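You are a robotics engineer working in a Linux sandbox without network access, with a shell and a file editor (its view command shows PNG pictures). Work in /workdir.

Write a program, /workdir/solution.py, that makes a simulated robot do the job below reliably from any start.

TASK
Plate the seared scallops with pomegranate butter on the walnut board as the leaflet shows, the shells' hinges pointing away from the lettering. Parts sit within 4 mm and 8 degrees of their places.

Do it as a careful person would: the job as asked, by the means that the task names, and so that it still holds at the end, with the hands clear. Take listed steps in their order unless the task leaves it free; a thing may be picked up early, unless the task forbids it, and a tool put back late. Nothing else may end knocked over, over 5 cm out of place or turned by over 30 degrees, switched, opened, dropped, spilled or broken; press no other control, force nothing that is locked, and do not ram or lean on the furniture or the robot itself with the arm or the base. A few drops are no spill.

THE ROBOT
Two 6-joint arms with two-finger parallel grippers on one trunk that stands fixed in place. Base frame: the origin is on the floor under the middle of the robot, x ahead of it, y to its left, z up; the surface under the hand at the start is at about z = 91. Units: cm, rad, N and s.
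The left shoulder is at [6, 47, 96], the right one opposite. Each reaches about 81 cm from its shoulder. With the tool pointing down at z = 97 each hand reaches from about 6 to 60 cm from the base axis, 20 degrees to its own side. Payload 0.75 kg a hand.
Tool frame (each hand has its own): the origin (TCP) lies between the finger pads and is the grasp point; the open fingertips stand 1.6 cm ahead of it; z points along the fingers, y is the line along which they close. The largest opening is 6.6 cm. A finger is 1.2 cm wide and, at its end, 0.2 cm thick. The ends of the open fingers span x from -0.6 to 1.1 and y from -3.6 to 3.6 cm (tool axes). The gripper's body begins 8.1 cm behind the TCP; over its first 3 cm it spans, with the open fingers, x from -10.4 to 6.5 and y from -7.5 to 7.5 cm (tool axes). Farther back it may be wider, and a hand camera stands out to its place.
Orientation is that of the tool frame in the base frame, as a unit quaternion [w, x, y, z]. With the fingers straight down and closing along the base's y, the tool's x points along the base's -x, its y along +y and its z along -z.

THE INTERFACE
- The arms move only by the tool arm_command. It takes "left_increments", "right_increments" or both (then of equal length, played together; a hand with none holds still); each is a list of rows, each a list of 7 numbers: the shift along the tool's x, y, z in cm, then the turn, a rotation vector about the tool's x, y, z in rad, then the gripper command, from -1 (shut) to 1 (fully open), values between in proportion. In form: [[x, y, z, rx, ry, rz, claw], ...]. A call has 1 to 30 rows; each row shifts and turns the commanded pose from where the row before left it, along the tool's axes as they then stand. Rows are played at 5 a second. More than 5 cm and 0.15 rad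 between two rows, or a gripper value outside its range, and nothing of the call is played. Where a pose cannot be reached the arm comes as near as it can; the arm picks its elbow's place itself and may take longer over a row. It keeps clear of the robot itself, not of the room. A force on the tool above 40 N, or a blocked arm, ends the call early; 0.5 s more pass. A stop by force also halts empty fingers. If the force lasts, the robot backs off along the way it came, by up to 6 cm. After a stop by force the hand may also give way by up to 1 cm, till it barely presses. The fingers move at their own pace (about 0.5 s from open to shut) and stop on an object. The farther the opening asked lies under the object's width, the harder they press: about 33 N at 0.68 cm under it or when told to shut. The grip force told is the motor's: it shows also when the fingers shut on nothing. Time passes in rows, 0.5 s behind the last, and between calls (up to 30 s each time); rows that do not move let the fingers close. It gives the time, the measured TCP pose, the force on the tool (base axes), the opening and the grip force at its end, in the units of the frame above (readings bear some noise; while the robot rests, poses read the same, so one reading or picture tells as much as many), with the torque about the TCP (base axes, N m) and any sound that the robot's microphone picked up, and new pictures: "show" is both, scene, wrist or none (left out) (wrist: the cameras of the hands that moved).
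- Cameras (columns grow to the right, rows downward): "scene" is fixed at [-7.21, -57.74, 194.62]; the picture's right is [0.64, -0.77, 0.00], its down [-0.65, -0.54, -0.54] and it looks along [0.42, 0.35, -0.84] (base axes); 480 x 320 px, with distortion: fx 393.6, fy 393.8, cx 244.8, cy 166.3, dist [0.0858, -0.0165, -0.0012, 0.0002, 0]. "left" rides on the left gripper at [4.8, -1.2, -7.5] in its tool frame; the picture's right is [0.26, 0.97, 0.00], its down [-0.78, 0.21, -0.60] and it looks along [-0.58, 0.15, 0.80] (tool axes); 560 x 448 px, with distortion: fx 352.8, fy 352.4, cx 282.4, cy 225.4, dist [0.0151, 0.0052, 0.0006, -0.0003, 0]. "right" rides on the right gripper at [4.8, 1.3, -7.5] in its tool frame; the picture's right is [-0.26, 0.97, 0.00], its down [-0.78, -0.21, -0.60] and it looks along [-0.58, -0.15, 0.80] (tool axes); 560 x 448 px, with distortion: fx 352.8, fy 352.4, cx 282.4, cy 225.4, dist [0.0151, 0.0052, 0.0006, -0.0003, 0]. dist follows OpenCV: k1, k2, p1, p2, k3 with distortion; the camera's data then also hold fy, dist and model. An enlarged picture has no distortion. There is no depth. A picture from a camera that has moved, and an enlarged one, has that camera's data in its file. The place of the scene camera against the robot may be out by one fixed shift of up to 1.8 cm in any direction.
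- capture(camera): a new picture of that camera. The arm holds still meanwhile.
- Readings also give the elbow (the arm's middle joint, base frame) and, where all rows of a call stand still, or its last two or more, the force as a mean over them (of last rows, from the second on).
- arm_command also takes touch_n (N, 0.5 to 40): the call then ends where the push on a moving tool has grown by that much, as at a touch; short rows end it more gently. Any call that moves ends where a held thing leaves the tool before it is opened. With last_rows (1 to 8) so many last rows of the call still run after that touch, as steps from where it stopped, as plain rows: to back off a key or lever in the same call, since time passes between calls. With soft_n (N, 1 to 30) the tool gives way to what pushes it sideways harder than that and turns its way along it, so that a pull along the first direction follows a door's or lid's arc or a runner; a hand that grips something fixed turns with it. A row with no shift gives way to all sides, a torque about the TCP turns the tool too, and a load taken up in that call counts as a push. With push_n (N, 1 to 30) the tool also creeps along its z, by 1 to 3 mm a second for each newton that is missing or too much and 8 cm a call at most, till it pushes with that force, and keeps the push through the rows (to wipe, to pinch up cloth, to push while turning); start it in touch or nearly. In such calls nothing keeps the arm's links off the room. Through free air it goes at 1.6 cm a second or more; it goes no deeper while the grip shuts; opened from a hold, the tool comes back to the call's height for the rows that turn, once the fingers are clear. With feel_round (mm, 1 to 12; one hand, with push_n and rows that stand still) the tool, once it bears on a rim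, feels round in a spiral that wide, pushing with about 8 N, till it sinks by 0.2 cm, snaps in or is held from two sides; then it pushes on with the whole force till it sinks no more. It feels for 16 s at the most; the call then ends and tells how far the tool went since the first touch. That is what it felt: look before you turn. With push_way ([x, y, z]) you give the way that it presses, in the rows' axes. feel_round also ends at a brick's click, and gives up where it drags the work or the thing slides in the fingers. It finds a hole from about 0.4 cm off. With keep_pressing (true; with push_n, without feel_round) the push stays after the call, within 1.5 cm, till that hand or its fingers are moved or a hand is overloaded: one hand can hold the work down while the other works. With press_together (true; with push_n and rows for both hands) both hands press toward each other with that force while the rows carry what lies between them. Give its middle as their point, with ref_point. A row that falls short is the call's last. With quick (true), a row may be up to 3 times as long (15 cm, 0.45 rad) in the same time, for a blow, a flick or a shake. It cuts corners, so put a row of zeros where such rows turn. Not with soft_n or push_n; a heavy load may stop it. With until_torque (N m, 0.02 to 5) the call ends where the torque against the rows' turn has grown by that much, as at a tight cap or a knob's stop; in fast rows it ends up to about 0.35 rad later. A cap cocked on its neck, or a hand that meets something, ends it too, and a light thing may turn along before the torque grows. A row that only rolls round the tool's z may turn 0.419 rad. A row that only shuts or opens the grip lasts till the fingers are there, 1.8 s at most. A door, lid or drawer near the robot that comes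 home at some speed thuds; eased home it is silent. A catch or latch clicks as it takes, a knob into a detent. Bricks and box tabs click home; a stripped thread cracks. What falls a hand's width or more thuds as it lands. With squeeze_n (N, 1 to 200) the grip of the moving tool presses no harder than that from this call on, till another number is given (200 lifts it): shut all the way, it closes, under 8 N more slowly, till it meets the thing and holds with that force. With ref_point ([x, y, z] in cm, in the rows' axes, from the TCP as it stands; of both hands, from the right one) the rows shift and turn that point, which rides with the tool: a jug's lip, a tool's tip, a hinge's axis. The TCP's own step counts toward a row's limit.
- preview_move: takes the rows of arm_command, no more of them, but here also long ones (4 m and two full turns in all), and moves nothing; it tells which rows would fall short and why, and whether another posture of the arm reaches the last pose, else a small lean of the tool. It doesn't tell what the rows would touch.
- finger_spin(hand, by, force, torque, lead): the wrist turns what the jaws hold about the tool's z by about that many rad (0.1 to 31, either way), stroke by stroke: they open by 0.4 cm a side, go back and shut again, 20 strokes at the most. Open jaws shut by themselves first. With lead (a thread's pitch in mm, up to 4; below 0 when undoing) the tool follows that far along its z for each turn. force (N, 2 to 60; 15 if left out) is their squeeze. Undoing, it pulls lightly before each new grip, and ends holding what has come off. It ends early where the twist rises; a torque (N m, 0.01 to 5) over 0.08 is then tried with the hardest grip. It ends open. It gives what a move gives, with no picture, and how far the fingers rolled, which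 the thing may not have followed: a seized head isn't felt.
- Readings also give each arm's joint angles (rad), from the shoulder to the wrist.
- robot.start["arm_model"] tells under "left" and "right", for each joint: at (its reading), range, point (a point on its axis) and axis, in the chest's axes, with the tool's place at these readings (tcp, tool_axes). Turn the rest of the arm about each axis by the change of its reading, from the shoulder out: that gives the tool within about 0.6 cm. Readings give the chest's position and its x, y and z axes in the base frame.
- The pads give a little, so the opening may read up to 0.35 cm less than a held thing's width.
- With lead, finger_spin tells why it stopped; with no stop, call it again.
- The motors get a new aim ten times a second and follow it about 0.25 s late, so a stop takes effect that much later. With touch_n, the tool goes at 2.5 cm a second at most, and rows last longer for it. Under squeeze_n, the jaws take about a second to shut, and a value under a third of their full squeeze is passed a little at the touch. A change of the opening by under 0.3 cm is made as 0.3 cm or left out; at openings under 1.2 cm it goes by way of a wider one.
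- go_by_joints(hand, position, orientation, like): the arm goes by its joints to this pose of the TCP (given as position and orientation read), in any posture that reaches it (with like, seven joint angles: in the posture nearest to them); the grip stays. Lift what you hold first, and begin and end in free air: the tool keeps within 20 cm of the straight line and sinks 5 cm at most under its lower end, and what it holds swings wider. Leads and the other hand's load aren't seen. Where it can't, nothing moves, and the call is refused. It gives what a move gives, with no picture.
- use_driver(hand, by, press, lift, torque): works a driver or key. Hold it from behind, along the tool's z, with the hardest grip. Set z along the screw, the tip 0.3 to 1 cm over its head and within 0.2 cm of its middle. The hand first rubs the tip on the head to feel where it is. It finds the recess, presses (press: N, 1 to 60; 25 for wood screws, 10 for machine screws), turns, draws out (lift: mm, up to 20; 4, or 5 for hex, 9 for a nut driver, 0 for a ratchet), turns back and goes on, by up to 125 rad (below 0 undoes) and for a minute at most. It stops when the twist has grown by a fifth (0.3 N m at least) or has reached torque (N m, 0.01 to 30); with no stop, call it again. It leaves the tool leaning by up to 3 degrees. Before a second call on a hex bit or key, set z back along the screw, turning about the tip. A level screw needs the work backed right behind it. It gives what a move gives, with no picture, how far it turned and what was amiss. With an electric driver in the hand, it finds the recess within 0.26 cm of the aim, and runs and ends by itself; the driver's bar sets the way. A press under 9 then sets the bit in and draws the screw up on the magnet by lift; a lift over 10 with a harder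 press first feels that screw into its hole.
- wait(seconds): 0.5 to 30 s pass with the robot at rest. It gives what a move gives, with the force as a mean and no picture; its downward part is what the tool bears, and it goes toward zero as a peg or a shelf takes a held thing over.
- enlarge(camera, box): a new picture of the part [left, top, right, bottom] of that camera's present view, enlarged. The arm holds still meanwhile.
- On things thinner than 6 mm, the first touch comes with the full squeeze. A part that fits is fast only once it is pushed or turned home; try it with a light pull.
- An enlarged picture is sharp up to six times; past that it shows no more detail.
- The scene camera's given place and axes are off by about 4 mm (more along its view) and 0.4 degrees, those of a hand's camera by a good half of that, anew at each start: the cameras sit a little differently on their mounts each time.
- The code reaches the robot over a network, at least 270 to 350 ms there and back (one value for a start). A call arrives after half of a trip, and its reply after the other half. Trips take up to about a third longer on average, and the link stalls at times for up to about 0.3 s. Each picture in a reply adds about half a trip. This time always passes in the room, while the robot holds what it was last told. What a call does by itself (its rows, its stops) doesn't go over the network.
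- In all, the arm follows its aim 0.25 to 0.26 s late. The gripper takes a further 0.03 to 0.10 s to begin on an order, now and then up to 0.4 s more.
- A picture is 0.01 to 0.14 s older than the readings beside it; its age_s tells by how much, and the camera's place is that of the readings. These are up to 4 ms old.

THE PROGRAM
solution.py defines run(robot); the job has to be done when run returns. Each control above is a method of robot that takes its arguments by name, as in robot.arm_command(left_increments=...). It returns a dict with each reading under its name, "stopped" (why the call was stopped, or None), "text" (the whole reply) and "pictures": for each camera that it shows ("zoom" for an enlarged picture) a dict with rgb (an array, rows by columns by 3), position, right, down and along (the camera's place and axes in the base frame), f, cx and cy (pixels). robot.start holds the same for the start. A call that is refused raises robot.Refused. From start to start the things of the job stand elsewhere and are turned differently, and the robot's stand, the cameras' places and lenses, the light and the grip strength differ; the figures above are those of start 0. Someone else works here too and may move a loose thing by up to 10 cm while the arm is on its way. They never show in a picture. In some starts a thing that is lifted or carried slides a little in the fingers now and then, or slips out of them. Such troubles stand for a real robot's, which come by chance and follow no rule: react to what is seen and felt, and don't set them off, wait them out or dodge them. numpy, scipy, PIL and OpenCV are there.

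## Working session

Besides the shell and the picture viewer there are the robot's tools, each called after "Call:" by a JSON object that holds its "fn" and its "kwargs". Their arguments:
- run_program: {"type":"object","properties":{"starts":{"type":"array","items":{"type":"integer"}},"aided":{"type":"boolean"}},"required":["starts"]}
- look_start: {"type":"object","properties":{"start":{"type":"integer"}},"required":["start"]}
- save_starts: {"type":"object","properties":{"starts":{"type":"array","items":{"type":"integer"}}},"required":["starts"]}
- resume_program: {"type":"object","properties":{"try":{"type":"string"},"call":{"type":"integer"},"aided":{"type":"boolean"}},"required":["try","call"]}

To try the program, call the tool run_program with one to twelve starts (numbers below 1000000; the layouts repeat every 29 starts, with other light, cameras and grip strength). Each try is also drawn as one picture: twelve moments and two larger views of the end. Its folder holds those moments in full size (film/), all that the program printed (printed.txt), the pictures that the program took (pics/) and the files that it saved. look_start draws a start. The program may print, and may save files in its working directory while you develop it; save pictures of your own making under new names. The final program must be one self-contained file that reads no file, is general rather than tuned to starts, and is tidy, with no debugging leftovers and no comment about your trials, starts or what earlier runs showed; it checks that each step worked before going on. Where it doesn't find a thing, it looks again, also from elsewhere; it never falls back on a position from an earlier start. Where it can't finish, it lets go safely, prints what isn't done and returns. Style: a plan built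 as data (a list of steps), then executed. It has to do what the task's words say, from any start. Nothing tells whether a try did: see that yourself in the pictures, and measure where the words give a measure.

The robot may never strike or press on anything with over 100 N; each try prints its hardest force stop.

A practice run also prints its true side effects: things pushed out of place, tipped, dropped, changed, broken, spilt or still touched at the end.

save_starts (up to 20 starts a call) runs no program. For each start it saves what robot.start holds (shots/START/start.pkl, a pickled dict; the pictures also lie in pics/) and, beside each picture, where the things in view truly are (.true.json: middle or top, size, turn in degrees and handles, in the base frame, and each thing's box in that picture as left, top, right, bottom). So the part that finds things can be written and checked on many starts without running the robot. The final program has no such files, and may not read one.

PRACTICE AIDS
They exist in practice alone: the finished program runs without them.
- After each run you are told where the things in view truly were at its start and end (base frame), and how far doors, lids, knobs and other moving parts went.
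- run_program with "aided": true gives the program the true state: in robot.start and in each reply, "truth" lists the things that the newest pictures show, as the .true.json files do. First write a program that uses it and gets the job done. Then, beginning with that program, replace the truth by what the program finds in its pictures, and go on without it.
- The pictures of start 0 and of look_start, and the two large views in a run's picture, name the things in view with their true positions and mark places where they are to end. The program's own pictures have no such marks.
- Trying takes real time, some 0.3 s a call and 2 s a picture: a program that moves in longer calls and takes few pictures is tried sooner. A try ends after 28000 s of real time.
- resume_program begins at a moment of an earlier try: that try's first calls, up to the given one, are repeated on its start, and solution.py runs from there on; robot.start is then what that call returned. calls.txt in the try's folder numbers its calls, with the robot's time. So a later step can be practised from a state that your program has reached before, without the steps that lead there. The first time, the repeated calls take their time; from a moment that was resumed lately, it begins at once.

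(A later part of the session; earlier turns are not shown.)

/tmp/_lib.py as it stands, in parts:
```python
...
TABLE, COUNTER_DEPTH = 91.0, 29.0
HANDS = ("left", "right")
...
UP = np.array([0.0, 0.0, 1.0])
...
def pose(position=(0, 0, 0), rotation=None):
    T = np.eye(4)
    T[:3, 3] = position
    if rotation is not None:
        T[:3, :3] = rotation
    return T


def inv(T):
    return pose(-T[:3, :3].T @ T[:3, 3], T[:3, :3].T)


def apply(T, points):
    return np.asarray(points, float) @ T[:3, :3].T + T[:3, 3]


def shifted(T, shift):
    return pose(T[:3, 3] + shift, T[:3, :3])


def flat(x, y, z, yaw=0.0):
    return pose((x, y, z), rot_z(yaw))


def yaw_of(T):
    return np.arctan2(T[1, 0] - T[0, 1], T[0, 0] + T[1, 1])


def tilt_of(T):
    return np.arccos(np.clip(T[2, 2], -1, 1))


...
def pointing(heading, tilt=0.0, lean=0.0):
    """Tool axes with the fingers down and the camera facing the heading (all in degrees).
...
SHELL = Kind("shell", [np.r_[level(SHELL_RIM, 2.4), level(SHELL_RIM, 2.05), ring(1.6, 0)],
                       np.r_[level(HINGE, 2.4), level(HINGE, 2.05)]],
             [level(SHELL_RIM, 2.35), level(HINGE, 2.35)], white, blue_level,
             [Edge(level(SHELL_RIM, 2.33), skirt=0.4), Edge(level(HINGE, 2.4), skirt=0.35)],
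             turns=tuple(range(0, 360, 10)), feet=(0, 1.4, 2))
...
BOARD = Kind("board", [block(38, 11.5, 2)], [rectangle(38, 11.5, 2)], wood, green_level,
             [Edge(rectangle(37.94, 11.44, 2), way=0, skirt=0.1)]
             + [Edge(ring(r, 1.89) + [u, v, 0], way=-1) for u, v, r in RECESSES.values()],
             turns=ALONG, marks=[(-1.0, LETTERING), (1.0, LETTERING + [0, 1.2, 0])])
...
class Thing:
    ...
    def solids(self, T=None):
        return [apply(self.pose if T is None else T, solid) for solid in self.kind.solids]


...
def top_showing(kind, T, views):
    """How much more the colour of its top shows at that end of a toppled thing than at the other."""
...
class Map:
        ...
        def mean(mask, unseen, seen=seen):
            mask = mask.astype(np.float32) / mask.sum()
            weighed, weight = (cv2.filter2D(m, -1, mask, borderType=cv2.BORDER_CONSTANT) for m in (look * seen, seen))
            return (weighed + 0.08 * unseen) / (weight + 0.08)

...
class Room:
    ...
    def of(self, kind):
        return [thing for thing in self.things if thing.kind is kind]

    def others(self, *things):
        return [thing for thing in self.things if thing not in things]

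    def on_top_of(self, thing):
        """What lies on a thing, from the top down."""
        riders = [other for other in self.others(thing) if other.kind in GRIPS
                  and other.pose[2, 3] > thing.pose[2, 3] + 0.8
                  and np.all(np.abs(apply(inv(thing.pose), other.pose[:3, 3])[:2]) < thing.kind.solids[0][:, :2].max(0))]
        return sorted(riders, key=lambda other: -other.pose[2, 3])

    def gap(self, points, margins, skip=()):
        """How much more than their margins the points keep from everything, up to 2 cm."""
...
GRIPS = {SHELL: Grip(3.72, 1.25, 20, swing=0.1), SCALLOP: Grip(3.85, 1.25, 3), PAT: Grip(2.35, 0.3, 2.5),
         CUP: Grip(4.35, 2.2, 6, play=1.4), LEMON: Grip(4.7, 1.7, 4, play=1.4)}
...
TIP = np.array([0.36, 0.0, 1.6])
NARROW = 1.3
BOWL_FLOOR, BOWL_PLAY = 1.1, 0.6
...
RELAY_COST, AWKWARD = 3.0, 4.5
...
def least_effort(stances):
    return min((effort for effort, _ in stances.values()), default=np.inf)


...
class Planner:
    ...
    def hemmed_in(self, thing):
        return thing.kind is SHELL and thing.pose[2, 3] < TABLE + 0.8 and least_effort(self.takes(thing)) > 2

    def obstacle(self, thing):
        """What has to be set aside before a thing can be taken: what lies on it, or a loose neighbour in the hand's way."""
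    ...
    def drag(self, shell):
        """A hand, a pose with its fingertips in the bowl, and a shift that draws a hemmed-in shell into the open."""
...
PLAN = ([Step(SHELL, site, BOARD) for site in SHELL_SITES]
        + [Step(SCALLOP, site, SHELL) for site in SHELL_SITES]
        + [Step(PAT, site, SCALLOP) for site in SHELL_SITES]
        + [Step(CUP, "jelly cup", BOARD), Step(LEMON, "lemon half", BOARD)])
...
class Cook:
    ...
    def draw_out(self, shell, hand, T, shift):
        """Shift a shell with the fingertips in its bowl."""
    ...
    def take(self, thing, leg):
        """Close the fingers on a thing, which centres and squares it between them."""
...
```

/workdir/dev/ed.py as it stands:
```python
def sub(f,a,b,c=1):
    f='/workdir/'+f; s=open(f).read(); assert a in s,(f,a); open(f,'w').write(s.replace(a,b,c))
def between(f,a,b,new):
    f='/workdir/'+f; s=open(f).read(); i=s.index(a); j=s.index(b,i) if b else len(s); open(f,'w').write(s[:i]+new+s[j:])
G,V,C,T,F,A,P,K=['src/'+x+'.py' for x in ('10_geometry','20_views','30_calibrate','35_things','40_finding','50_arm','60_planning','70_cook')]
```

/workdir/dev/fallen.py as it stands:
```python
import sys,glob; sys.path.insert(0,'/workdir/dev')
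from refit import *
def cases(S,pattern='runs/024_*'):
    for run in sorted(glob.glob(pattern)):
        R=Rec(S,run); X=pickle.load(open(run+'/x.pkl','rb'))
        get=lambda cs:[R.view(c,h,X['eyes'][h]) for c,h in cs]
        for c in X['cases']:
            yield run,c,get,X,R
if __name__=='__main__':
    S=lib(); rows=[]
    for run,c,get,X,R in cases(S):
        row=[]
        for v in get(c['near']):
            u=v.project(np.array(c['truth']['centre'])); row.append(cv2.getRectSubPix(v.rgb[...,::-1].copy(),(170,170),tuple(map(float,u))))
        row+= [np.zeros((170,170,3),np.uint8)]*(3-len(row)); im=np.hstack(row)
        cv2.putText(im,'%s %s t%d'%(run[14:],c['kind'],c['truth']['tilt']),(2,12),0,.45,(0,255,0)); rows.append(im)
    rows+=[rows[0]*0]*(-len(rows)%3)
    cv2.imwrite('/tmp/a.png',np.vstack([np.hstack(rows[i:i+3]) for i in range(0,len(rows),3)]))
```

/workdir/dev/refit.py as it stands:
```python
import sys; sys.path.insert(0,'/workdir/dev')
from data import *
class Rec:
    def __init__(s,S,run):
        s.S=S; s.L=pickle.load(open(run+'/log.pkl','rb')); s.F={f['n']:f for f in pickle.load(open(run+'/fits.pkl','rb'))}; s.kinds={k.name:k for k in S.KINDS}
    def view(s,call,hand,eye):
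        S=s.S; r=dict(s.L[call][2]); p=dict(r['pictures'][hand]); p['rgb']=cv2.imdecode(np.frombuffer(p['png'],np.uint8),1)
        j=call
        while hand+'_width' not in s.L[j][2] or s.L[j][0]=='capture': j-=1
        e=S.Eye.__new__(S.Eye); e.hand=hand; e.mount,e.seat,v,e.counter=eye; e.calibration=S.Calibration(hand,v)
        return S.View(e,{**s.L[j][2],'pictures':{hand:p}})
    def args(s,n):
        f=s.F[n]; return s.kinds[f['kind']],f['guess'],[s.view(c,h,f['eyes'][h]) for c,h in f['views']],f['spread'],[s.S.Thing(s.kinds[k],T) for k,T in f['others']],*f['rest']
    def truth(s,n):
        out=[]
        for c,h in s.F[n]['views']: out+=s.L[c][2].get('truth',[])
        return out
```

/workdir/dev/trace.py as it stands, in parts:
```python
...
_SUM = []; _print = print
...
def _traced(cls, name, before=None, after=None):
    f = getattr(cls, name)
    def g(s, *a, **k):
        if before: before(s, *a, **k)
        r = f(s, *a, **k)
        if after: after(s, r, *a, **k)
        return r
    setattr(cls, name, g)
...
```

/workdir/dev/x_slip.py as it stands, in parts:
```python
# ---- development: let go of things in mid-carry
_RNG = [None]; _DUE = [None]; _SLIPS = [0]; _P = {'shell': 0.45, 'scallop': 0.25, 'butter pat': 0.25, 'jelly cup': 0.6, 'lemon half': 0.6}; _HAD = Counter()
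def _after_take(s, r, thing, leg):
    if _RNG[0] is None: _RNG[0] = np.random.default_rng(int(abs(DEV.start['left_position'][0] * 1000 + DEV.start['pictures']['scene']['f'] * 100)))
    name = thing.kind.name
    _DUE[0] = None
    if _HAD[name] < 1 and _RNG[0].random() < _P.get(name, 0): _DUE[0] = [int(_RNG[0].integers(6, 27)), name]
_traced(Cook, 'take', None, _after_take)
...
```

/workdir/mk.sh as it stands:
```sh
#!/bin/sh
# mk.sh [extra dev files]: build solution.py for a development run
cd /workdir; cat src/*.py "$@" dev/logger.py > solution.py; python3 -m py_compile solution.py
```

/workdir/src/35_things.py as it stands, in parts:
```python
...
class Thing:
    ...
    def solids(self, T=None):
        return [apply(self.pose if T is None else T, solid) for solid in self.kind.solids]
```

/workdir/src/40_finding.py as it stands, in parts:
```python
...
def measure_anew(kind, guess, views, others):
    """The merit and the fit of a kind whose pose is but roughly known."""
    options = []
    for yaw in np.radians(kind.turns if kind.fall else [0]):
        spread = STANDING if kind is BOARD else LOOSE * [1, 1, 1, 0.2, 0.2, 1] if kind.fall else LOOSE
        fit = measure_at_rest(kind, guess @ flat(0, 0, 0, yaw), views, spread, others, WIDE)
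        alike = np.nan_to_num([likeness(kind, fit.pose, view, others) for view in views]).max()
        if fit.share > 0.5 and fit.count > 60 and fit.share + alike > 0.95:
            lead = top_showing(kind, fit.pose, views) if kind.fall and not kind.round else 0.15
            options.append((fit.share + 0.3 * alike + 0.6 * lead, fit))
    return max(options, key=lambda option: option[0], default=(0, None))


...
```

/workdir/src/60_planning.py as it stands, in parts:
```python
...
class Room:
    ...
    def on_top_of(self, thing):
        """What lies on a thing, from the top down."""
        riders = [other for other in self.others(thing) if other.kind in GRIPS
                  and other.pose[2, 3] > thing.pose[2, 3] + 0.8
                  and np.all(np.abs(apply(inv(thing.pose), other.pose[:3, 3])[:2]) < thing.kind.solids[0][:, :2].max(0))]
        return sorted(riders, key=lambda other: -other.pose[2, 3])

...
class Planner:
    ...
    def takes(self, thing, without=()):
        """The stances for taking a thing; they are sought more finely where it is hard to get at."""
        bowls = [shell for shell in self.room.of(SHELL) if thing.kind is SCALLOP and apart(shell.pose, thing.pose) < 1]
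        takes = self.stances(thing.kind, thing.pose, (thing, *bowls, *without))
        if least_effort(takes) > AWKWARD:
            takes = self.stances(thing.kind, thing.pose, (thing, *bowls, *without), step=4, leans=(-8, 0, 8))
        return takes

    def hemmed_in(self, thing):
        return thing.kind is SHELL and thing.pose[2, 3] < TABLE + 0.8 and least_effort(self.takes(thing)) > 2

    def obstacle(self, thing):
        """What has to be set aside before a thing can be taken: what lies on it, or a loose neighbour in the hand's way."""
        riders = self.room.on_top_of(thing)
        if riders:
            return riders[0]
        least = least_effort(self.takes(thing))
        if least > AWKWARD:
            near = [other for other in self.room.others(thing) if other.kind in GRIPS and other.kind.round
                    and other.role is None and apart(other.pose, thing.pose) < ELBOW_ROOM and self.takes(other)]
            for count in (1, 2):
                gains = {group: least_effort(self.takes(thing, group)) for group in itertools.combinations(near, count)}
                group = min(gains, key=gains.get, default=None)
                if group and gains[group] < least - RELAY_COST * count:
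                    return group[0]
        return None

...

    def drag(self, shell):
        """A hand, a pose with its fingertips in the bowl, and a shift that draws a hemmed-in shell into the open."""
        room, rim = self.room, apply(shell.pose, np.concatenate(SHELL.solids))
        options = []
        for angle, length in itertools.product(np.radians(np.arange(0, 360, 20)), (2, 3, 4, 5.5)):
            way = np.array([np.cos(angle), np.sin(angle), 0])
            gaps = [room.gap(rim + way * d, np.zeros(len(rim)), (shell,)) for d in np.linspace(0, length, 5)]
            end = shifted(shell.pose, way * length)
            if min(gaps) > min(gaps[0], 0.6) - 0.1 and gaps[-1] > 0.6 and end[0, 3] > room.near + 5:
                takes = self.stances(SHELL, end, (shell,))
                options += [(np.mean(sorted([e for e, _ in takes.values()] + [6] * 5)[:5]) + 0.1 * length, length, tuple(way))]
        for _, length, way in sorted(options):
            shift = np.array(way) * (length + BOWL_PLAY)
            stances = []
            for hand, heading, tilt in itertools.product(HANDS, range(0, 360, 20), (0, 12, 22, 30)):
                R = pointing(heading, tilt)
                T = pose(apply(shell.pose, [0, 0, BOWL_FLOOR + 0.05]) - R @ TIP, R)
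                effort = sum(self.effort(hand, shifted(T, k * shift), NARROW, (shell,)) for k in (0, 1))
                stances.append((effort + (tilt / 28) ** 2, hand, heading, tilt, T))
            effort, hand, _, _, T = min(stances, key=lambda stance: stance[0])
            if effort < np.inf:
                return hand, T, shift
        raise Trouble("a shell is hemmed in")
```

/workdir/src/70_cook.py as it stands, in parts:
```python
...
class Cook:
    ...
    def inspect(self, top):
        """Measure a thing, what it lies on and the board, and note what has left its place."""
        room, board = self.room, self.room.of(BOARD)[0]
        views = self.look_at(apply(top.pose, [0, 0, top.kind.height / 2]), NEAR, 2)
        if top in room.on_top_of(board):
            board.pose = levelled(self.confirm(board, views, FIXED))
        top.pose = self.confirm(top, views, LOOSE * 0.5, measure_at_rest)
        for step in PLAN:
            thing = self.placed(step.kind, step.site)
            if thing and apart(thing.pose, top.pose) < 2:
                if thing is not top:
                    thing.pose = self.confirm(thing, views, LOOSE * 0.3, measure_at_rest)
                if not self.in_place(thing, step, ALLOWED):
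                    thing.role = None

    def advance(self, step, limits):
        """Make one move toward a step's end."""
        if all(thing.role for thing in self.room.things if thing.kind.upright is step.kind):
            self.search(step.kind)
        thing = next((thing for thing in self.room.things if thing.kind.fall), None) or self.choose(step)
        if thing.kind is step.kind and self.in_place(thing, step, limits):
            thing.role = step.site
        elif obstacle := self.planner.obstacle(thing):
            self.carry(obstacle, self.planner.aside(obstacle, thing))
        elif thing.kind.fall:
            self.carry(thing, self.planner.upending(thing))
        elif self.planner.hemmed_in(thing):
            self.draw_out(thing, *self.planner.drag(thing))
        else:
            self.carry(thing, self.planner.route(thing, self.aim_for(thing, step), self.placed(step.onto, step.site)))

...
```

```bash
cd /workdir; python3 - <<'EOF'
import sys; sys.path.insert(0,'dev')
from ed import *
sub(F,'''        if fit.share > 0.5 and fit.count > 60 and fit.share + alike > 0.95:
            lead = top_showing(kind, fit.pose, views) if kind.fall and not kind.round else 0.15
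            options.append((fit.share + 0.3 * alike + 0.6 * lead, fit))''','''        if fit.share > 0.5 and fit.count > 60 and fit.share + alike > 0.95 and fit.pose[2, 3] > TABLE - 0.4:
            lead = top_showing(kind, fit.pose, views) if kind.fall else 0.15
            options.append((fit.share + 0.3 * alike + 0.6 * lead - 0.25 * tilt_of(fit.pose), fit))''')
EOF
(python3 dev/size_eval.py 'runs/025*' 'runs/027_start[24]' > /tmp/a.txt &  python3 dev/size_eval.py 'runs/027_start1*' 'runs/027_start9' > /tmp/b.txt; wait); cat /tmp/a.txt /tmp/b.txt | grep "BAD\|lemon\|180:" ; cat dev/fall_eval.py | head -30
```

```text
    /025_start3 81 True lemon half lean 53 tilt 53 [ 35.  -23.7  92.8] true [34.7, -23.5, 92.8] 53 | 53:1.39 53:1.39 180:1.20
    /025_start3 114 True lemon half lean 0 tilt 0 [ 35.3 -24.   92.5] true [35.0, -23.8, 92.5] 0 | 0:1.37 0:1.37 53:0.99 180:1.11
    /025_start7 80 True lemon half lean 53 tilt 53 [43.  42.9 92.8] true [43.3, 42.5, 92.8] 53 | 53:1.37 180:1.08 53:1.37 0:0.78
    /025_start7 114 True lemon half lean 0 tilt 0 [41.1 58.2 92.5] true [41.5, 57.8, 92.5] 0 | 0:1.38 0:1.38 53:0.96
    /025_start7 177 True scallop lean 90 tilt 90 [ 37.8 -16.6  92.9] true [37.8, -16.9, 92.9] 90 | 90:1.57 180:1.12 90:1.57
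    /025_start7 216 True scallop lean 0 tilt 0 [ 37.1 -15.6  92.3] true [37.1, -16.0, 92.3] 0 | 0:1.10 0:1.10 180:0.54
    /027_start2 644 True lemon half lean 180 tilt 180 [ 52.1 -12.7  92.5] true [51.9, -12.5, 92.5] 180 | 180:1.60
    /027_start2 686 True lemon half lean 180 tilt 180 [ 45.9 -16.3  92.5] true [45.8, -16.1, 92.5] 180 | 180:1.56
    /027_start2 724 True lemon half lean 0 tilt 0 [ 40.2 -16.6  92.5] true [40.1, -16.4, 92.5] 0 | 0:1.38 0:1.38 180:1.10 53:1.13
    /027_start1 443 True lemon half lean 0 tilt 9 [40.  -4.  93.6] true [40.1, -4.4, 93.9] 0 | 53:1.06 53:1.06 0:1.20
    /027_start1 480 True lemon half lean 0 tilt 0 [ 37.6 -11.8  92.5] true [37.7, -12.0, 92.5] 0 | 53:0.99 53:1.01 0:1.33
    027_start11 344 True scallop lean 0 tilt 0 [44.7 -2.1 94.8] true [44.4, -1.4, 94.8] 0 | 0:1.14 0:1.14 180:0.44
    027_start11 621 True lemon half lean 0 tilt 0 [ 28.3 -27.9  92.5] true [28.4, -27.4, 92.5] 0 | 0:1.38 0:1.38 180:0.98 53:1.11
    027_start11 651 True lemon half lean 0 tilt 0 [ 41.4 -14.9  93.9] true [41.3, -14.1, 93.9] 0 | 0:1.37 53:1.09 0:1.37 180:1.30
    027_start14 515 True lemon half lean 0 tilt 0 [ 42.9 -12.7  92.5] true [43.2, -12.8, 92.5] 0 | 0:1.39 0:1.39 180:1.32 53:1.06
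BAD 027_start16 397 True butter pat lean 0 tilt 0 [44.8 16.7 94.9] true [45.1, 16.6, 95.0] 143 | 90:0.88 0:0.98 90:0.88
    027_start16 589 True lemon half lean 0 tilt 0 [ 36.  -13.   92.5] true [36.0, -13.0, 92.5] 0 | 0:1.39 0:1.39 180:1.08 53:1.32
BAD /027_start9 272 True scallop lean 0 tilt 0 [43.8  6.4 94.8] true [43.8, 7.1, 95.2] 16 | 0:1.08 0:1.08 90:0.77 180:0.55
    /027_start9 309 True scallop lean 90 tilt 90 [ 37.  -13.2  92.9] true [37.4, -12.5, 92.9] 90 | 90:1.33 90:0.88 180:1.00
BAD /027_start9 353 False scallop lean 90 tilt 90 [41.9 18.4 95.4] true [44.9, 15.6, 94.8] 0 |
import sys,time; sys.path.insert(0,'/workdir/dev')
from fallen import *
S=lib(); K={k.name:k for k in S.KINDS}; rows=[]
for run,c,get,X,R in cases(S,sys.argv[1]):
    cook=S.Cook.__new__(S.Cook); cook.room=S.Room(); cook.room.near=c['room_near']; cook.room.things=[S.Thing(K[k],T) for k,T in c['others']]
    th=S.Thing(K[c['kind']],S.flat(*c['at'])); cook.room.things.append(th); t=time.time(); tc=np.array(c['truth']['centre'])
    far=cook.pick_out(th,get(c['far'])); V=get(c['near'])
    print(run[5:],c['kind'],'tilt',c['truth']['tilt'],'far:',[(k.name[:4],round(np.linalg.norm(T[:2,3]-tc[:2]),1)) for k,T in far])
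    opts=[(*S.measure_anew(k,T,V,cook.room.others(th)),k) for k,T in far[:1]+cook.pick_out(th,V)]
    for m,f,k in opts:
        if f:
            U=f.pose@k.fall.frame if k.fall else f.pose
            print('     %-20s merit %.2f share %.2f n %d tilt %.0f lean %.0f err'%(k.name,m,f.share,f.count,np.degrees(S.tilt_of(f.pose)),np.degrees(S.tilt_of(U))),(S.apply(U,[0,0,k.upright.height/2])-tc).round(2),round(time.time()-t))
    m,f,k=max(opts,key=lambda o:o[0],default=(0,None,None)); row=[]
    for v in V:
        im=v.rgb[...,::-1].copy()
        if f:
            U=f.pose@k.fall.frame if k.fall else f.pose
            for e in k.edges:
                for p in v.project(S.apply(f.pose,S.outline_points(v,e,f.pose)[0])): cv2.circle(im,tuple(p.round().astype(int)),1,(0,255,0),-1)
            cv2.arrowedLine(im,*[tuple(v.project(S.apply(U,[0,0,z])).round().astype(int)) for z in (0,k.upright.height+1)],(255,0,0),2)
        row.append(cv2.getRectSubPix(im,(170,170),tuple(map(float,v.project(tc)))))
    rows.append(np.hstack(row+[row[0]*0]*(3-len(row))))
rows+=[rows[0]*0]*(-len(rows)%3)
cv2.imwrite('/tmp/a.png',np.vstack([np.hstack(rows[i:i+3]) for i in range(0,len(rows),3)]))
```

```bash
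cd /workdir; python3 - <<'EOF'
import sys; sys.path.insert(0,'dev')
from ed import *
sub(F,'''            lead = top_showing(kind, fit.pose, views) if kind.fall else 0.15
''','''            lead = min(top_showing(kind, fit.pose, views) if kind.fall else 1, 0.15 if kind.round or not kind.fall else 1)
''')
s=open('/workdir/'+F).read()
s=s.replace('''            lead = min(top_showing(kind, fit.pose, views) if kind.fall else 1, 0.15 if kind.round or not kind.fall else 1)
            options.append((fit.share + 0.3 * alike + 0.6 * lead - 0.25 * tilt_of(fit.pose), fit))''','''            lead = min(top_showing(kind, fit.pose, views) - 0.15, 0 if kind.round else 1) if kind.fall else 0
            options.append((fit.share + 0.3 * alike + 0.6 * lead - 0.25 * tilt_of(fit.pose), fit))''')
open('/workdir/'+F,'w').write(s)

between(P,'    def hemmed_in(self, thing):','    def obstacle(','')
between(P,'    def drag(self, shell):',None,'''    def drag(self, shell):
        """A hand, a pose with its fingertips in the bowl, and a shift that draws a shell to where it is easier to take.

        None if there is no need or no room for that.
        """
        room, rim = self.room, apply(shell.pose, np.concatenate(SHELL.solids))
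        boards = [board for board in room.of(BOARD) if board.bears(shell.pose)]
        if shell.kind is not SHELL or least_effort(self.takes(shell)) < (2 * AWKWARD if boards else 2):
            return None
        options = []
        for angle, length in itertools.product(np.radians(np.arange(0, 360, 20)), (2, 3, 4, 5.5)):
            way = np.array([np.cos(angle), np.sin(angle), 0])
            gaps = [room.gap(rim + way * d, np.zeros(len(rim)), (shell, *boards)) for d in np.linspace(0, length, 5)]
            end = flat(*shell.pose[:2, 3] + way[:2] * length, TABLE + BOARD.height * len(boards), yaw_of(shell.pose))
            supported = all(board.bears(end, 2) for board in boards) and end[0, 3] > room.near + 5
            if supported and min(gaps) > min(gaps[0], 0.6) - 0.1 and gaps[-1] > 0.6:
                takes = self.stances(SHELL, end, (shell,))
                options += [(np.mean(sorted([e for e, _ in takes.values()] + [6] * 5)[:5]) + 0.1 * length, length, tuple(way))]
        bottom = apply(shell.pose, UP * BOWL_FLOOR) + UP * (0.05 + 0.9 * np.sin(tilt_of(shell.pose)))
        for _, length, way in sorted(options):
            shift = np.array(way) * (length + BOWL_PLAY)
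            stances = []
            for hand, heading, tilt in itertools.product(HANDS, range(0, 360, 20), (0, 12, 22, 30)):
                R = pointing(heading, tilt)
                T = pose(bottom - R @ TIP, R)
                effort = sum(self.effort(hand, shifted(T, k * shift), NARROW, (shell,)) for k in (0, 1))
                stances.append((effort + (tilt / 28) ** 2, hand, heading, tilt, T))
            effort, hand, _, _, T = min(stances, key=lambda stance: stance[0])
            if effort < np.inf:
                return hand, T, shift
        return None
''')
sub(P,'''        riders = [other for other in self.others(thing) if other.kind in GRIPS
                  and other.pose[2, 3] > thing.pose[2, 3] + 0.8
                  and np.all(np.abs(apply(inv(thing.pose), other.pose[:3, 3])[:2]) < thing.kind.solids[0][:, :2].max(0))]
''','''        riders = [other for other in self.others(thing) if other.kind in GRIPS and thing.bears(other.pose)]
''')
sub(T,'''        return [apply(self.pose if T is None else T, solid) for solid in self.kind.solids]
''','''        return [apply(self.pose if T is None else T, solid) for solid in self.kind.solids]

    def bears(self, T, margin=0.0):
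        """Whether what stands at a pose lies on this thing, a margin inside its outline."""
        off = apply(inv(self.pose), T[:3, 3])[:2]
        return T[2, 3] > self.pose[2, 3] + 0.8 and np.all(np.abs(off) < self.kind.solids[0][:, :2].max(0) - margin)
''')
sub(K,'''        elif self.planner.hemmed_in(thing):
            self.draw_out(thing, *self.planner.drag(thing))''','''        elif drag := thing.kind is SHELL and self.planner.drag(thing):
            self.draw_out(thing, *drag)''')
sub(P,"if shell.kind is not SHELL or least_effort","if least_effort")
sub(K,"if top in room.on_top_of(board):","if board.bears(top.pose):")
EOF
grep -n "solids(" src/*.py | grep -v "solids()" ; (python3 dev/size_eval.py 'runs/025*' 'runs/027_start[24]' > /tmp/a.txt &  python3 dev/size_eval.py 'runs/027_start1*' 'runs/027_start9' > /tmp/b.txt; wait); cat /tmp/a.txt /tmp/b.txt | grep "BAD\|lemon" | cut -c1-20,36-56,95-; python3 dev/fall_eval.py 'runs/024_*' | cut -c1-110 | grep -v "share 0.[56]" | awk '/^ /{if(n++<2)print; next}{n=0;print}' | head -60
```

```text
src/35_things.py:242:    def solids(self, T=None):
    /025_start3 81 Tlean 53 tilt 53 [ 35.] 53 | 53:1.30 53:1.30 180:0.92
    /025_start3 114  lean 0 tilt 0 [ 35.3 0 | 0:1.28 0:1.28 53:0.90 180:0.79
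    /025_start7 80 Tlean 53 tilt 53 [43.  | 53:1.28 180:0.92 53:1.28 0:0.69
    /025_start7 114  lean 0 tilt 0 [41.1  0:1.29 0:1.29 53:0.87
    /027_start2 644  lean 180 tilt 180 [ 2.5] 180 | 180:1.30
    /027_start2 686  lean 180 tilt 180 [ 2.5] 180 | 180:1.30
    /027_start2 724  lean 0 tilt 0 [ 40.2 0 | 0:1.29 0:1.29 180:0.96 53:1.04
    /027_start1 443  lean 0 tilt 9 [40.   53:0.97 53:0.97 0:1.11
    /027_start1 480  lean 0 tilt 0 [ 37.6 0 | 53:0.90 53:0.92 0:1.24
    027_start11 621  lean 0 tilt 0 [ 28.3 0 | 0:1.29 0:1.29 180:0.83 53:1.02
    027_start11 651  lean 0 tilt 0 [ 41.4 0 | 0:1.28 53:1.00 0:1.28 180:0.93
    027_start14 515  lean 0 tilt 0 [ 42.9 0 | 0:1.30 0:1.30 180:1.03 53:0.97
BAD 027_start16 397  lean 0 tilt 0 [44.8  | 90:0.79 0:0.89 90:0.79
    027_start16 589  lean 0 tilt 0 [ 36.  0 | 0:1.30 0:1.30 180:0.81 53:1.23
BAD /027_start9 272 an 0 tilt 0 [43.8  6.0.99 0:0.99 90:0.68 180:0.46
BAD /027_start9 353 ean 90 tilt 90 [41.9 
024_start13 lemon half tilt 0 far: [('lemo', np.float64(1.3))]
     lemon half           merit 1.22 share 0.95 n 201 tilt 0 lean 0 err [-0.44 -0.07  0.  ] 6
     lemon half           merit 1.22 share 0.95 n 201 tilt 0 lean 0 err [-0.44 -0.07  0.  ] 6
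024_start13 jelly cup tilt 86 far: [('topp', np.float64(0.4))]
     toppled jelly cup    merit 1.10 share 0.88 n 250 tilt 0 lean 86 err [-0.33 -0.01 -0.03] 5
     toppled jelly cup    merit 1.10 share 0.88 n 250 tilt 0 lean 86 err [-0.33 -0.01 -0.03] 5
024_start13 scallop tilt 180 far: [('topp', np.float64(1.2)), ('topp', np.float64(1.0))]
     toppled scallop      merit 0.94 share 0.76 n 180 tilt 0 lean 180 err [-0.42 -0.15  0.  ] 8
024_start13 butter pat tilt 90 far: [('topp', np.float64(0.4)), ('butt', np.float64(0.4))]
     toppled butter pat   merit 1.14 share 0.85 n 105 tilt 0 lean 90 err [-0.29  0.03 -0.04] 11
     toppled butter pat   merit 1.14 share 0.85 n 105 tilt 0 lean 90 err [-0.29  0.03 -0.04] 11
024_start19 butter pat tilt 90 far: [('topp', np.float64(0.7)), ('butt', np.float64(0.9))]
     toppled butter pat   merit 1.00 share 0.70 n 105 tilt 0 lean 90 err [ 0.64 -0.45 -0.04] 10
     toppled butter pat   merit 1.00 share 0.70 n 105 tilt 0 lean 90 err [ 0.64 -0.45 -0.04] 10
024_start19 scallop tilt 90 far: [('topp', np.float64(0.8)), ('topp', np.float64(0.9))]
     toppled scallop      merit 1.22 share 0.75 n 209 tilt 0 lean 90 err [ 0.55 -0.57 -0.  ] 8
     toppled scallop      merit 1.23 share 0.76 n 209 tilt 0 lean 90 err [ 0.55 -0.57 -0.  ] 8
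024_start3 lemon half tilt 53 far: [('lemo', np.float64(0.5)), ('topp', np.float64(0.4)), ('topp', np.float64(
     toppled lemon half   merit 1.27 share 0.92 n 449 tilt 0 lean 53 err [ 0.33 -0.24 -0.04] 7
024_start3 scallop tilt 90 far: [('topp', np.float64(0.5)), ('topp', np.float64(15.9))]
024_start3 butter pat tilt 90 far: [('topp', np.float64(0.5)), ('butt', np.float64(0.5))]
     toppled butter pat   merit 1.08 share 0.81 n 105 tilt 0 lean 90 err [ 0.53 -0.15 -0.04] 10
     toppled butter pat   merit 1.08 share 0.81 n 105 tilt 0 lean 90 err [ 0.53 -0.15 -0.04] 10
024_start3 butter pat tilt 90 far: [('topp', np.float64(0.7)), ('butt', np.float64(0.7))]
     toppled butter pat   merit 1.11 share 0.81 n 105 tilt 0 lean 90 err [ 0.65 -0.07 -0.04] 10
     toppled butter pat   merit 1.15 share 0.85 n 105 tilt 0 lean 90 err [ 0.65 -0.07 -0.04] 10
024_start8 scallop tilt 90 far: [('topp', np.float64(0.2)), ('topp', np.float64(0.1))]
     toppled scallop      merit 1.35 share 0.79 n 199 tilt 0 lean 90 err [-0.06 -0.18 -0.  ] 7
     toppled scallop      merit 1.35 share 0.79 n 199 tilt 0 lean 90 err [-0.06 -0.18 -0.  ] 7
024_start8 butter pat tilt 90 far: [('topp', np.float64(0.2)), ('butt', np.float64(0.3))]
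     toppled butter pat   merit 1.13 share 0.78 n 105 tilt 0 lean 90 err [-0.06 -0.19 -0.04] 9
     toppled butter pat   merit 1.13 share 0.78 n 105 tilt 0 lean 90 err [-0.06 -0.19 -0.04] 9
024_start8 scallop tilt 90 far: [('topp', np.float64(0.3)), ('topp', np.float64(0.1))]
024_start8 butter pat tilt 90 far: [('topp', np.float64(0.4)), ('butt', np.float64(0.6))]
     toppled butter pat   merit 1.08 share 0.82 n 105 tilt 0 lean 90 err [-0.33 -0.32 -0.04] 10
     toppled butter pat   merit 1.08 share 0.82 n 105 tilt 0 lean 90 err [-0.33 -0.32 -0.04] 10
```

```bash
cd /workdir; python3 - <<'EOF'
import sys; sys.path.insert(0,'dev')
from ed import *
sub(T,'''    def solids(self, T=None):
        return [apply(self.pose if T is None else T, solid) for solid in self.kind.solids]''','''    def solids(self):
        return [apply(self.pose, solid) for solid in self.kind.solids]''')
s=open('dev/x_slip.py').read()
s=s.replace("_HAD[name] < 1 and","_HAD[name] < _MOST[0] and").replace("_HAD = Counter()","_HAD = Counter(); _MOST = [1]; _ROWS = [6, 27]").replace("integers(6, 27)","integers(*_ROWS)")
s+='''_traced(Cook, 'draw_out', lambda s, t, h, T, shift: _SUM.append('  [%d] drag %s' % (DEV.n, shift.round(1))))
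'''
open('dev/x_slip.py','w').write(s)
open('dev/x_shells.py','w').write('''
PLAN[:] = PLAN[:3]; _MOST[0] = 4; _P['shell'] = 0.7; _ROWS[:] = 8, 36
_brief0 = _brief
def _brief(T): return [b for b in _brief0(T) if b.startswith('she')]
''')
EOF
./mk.sh dev/trace.py dev/x_slip.py dev/x_shells.py
```

```text
(no output)
```

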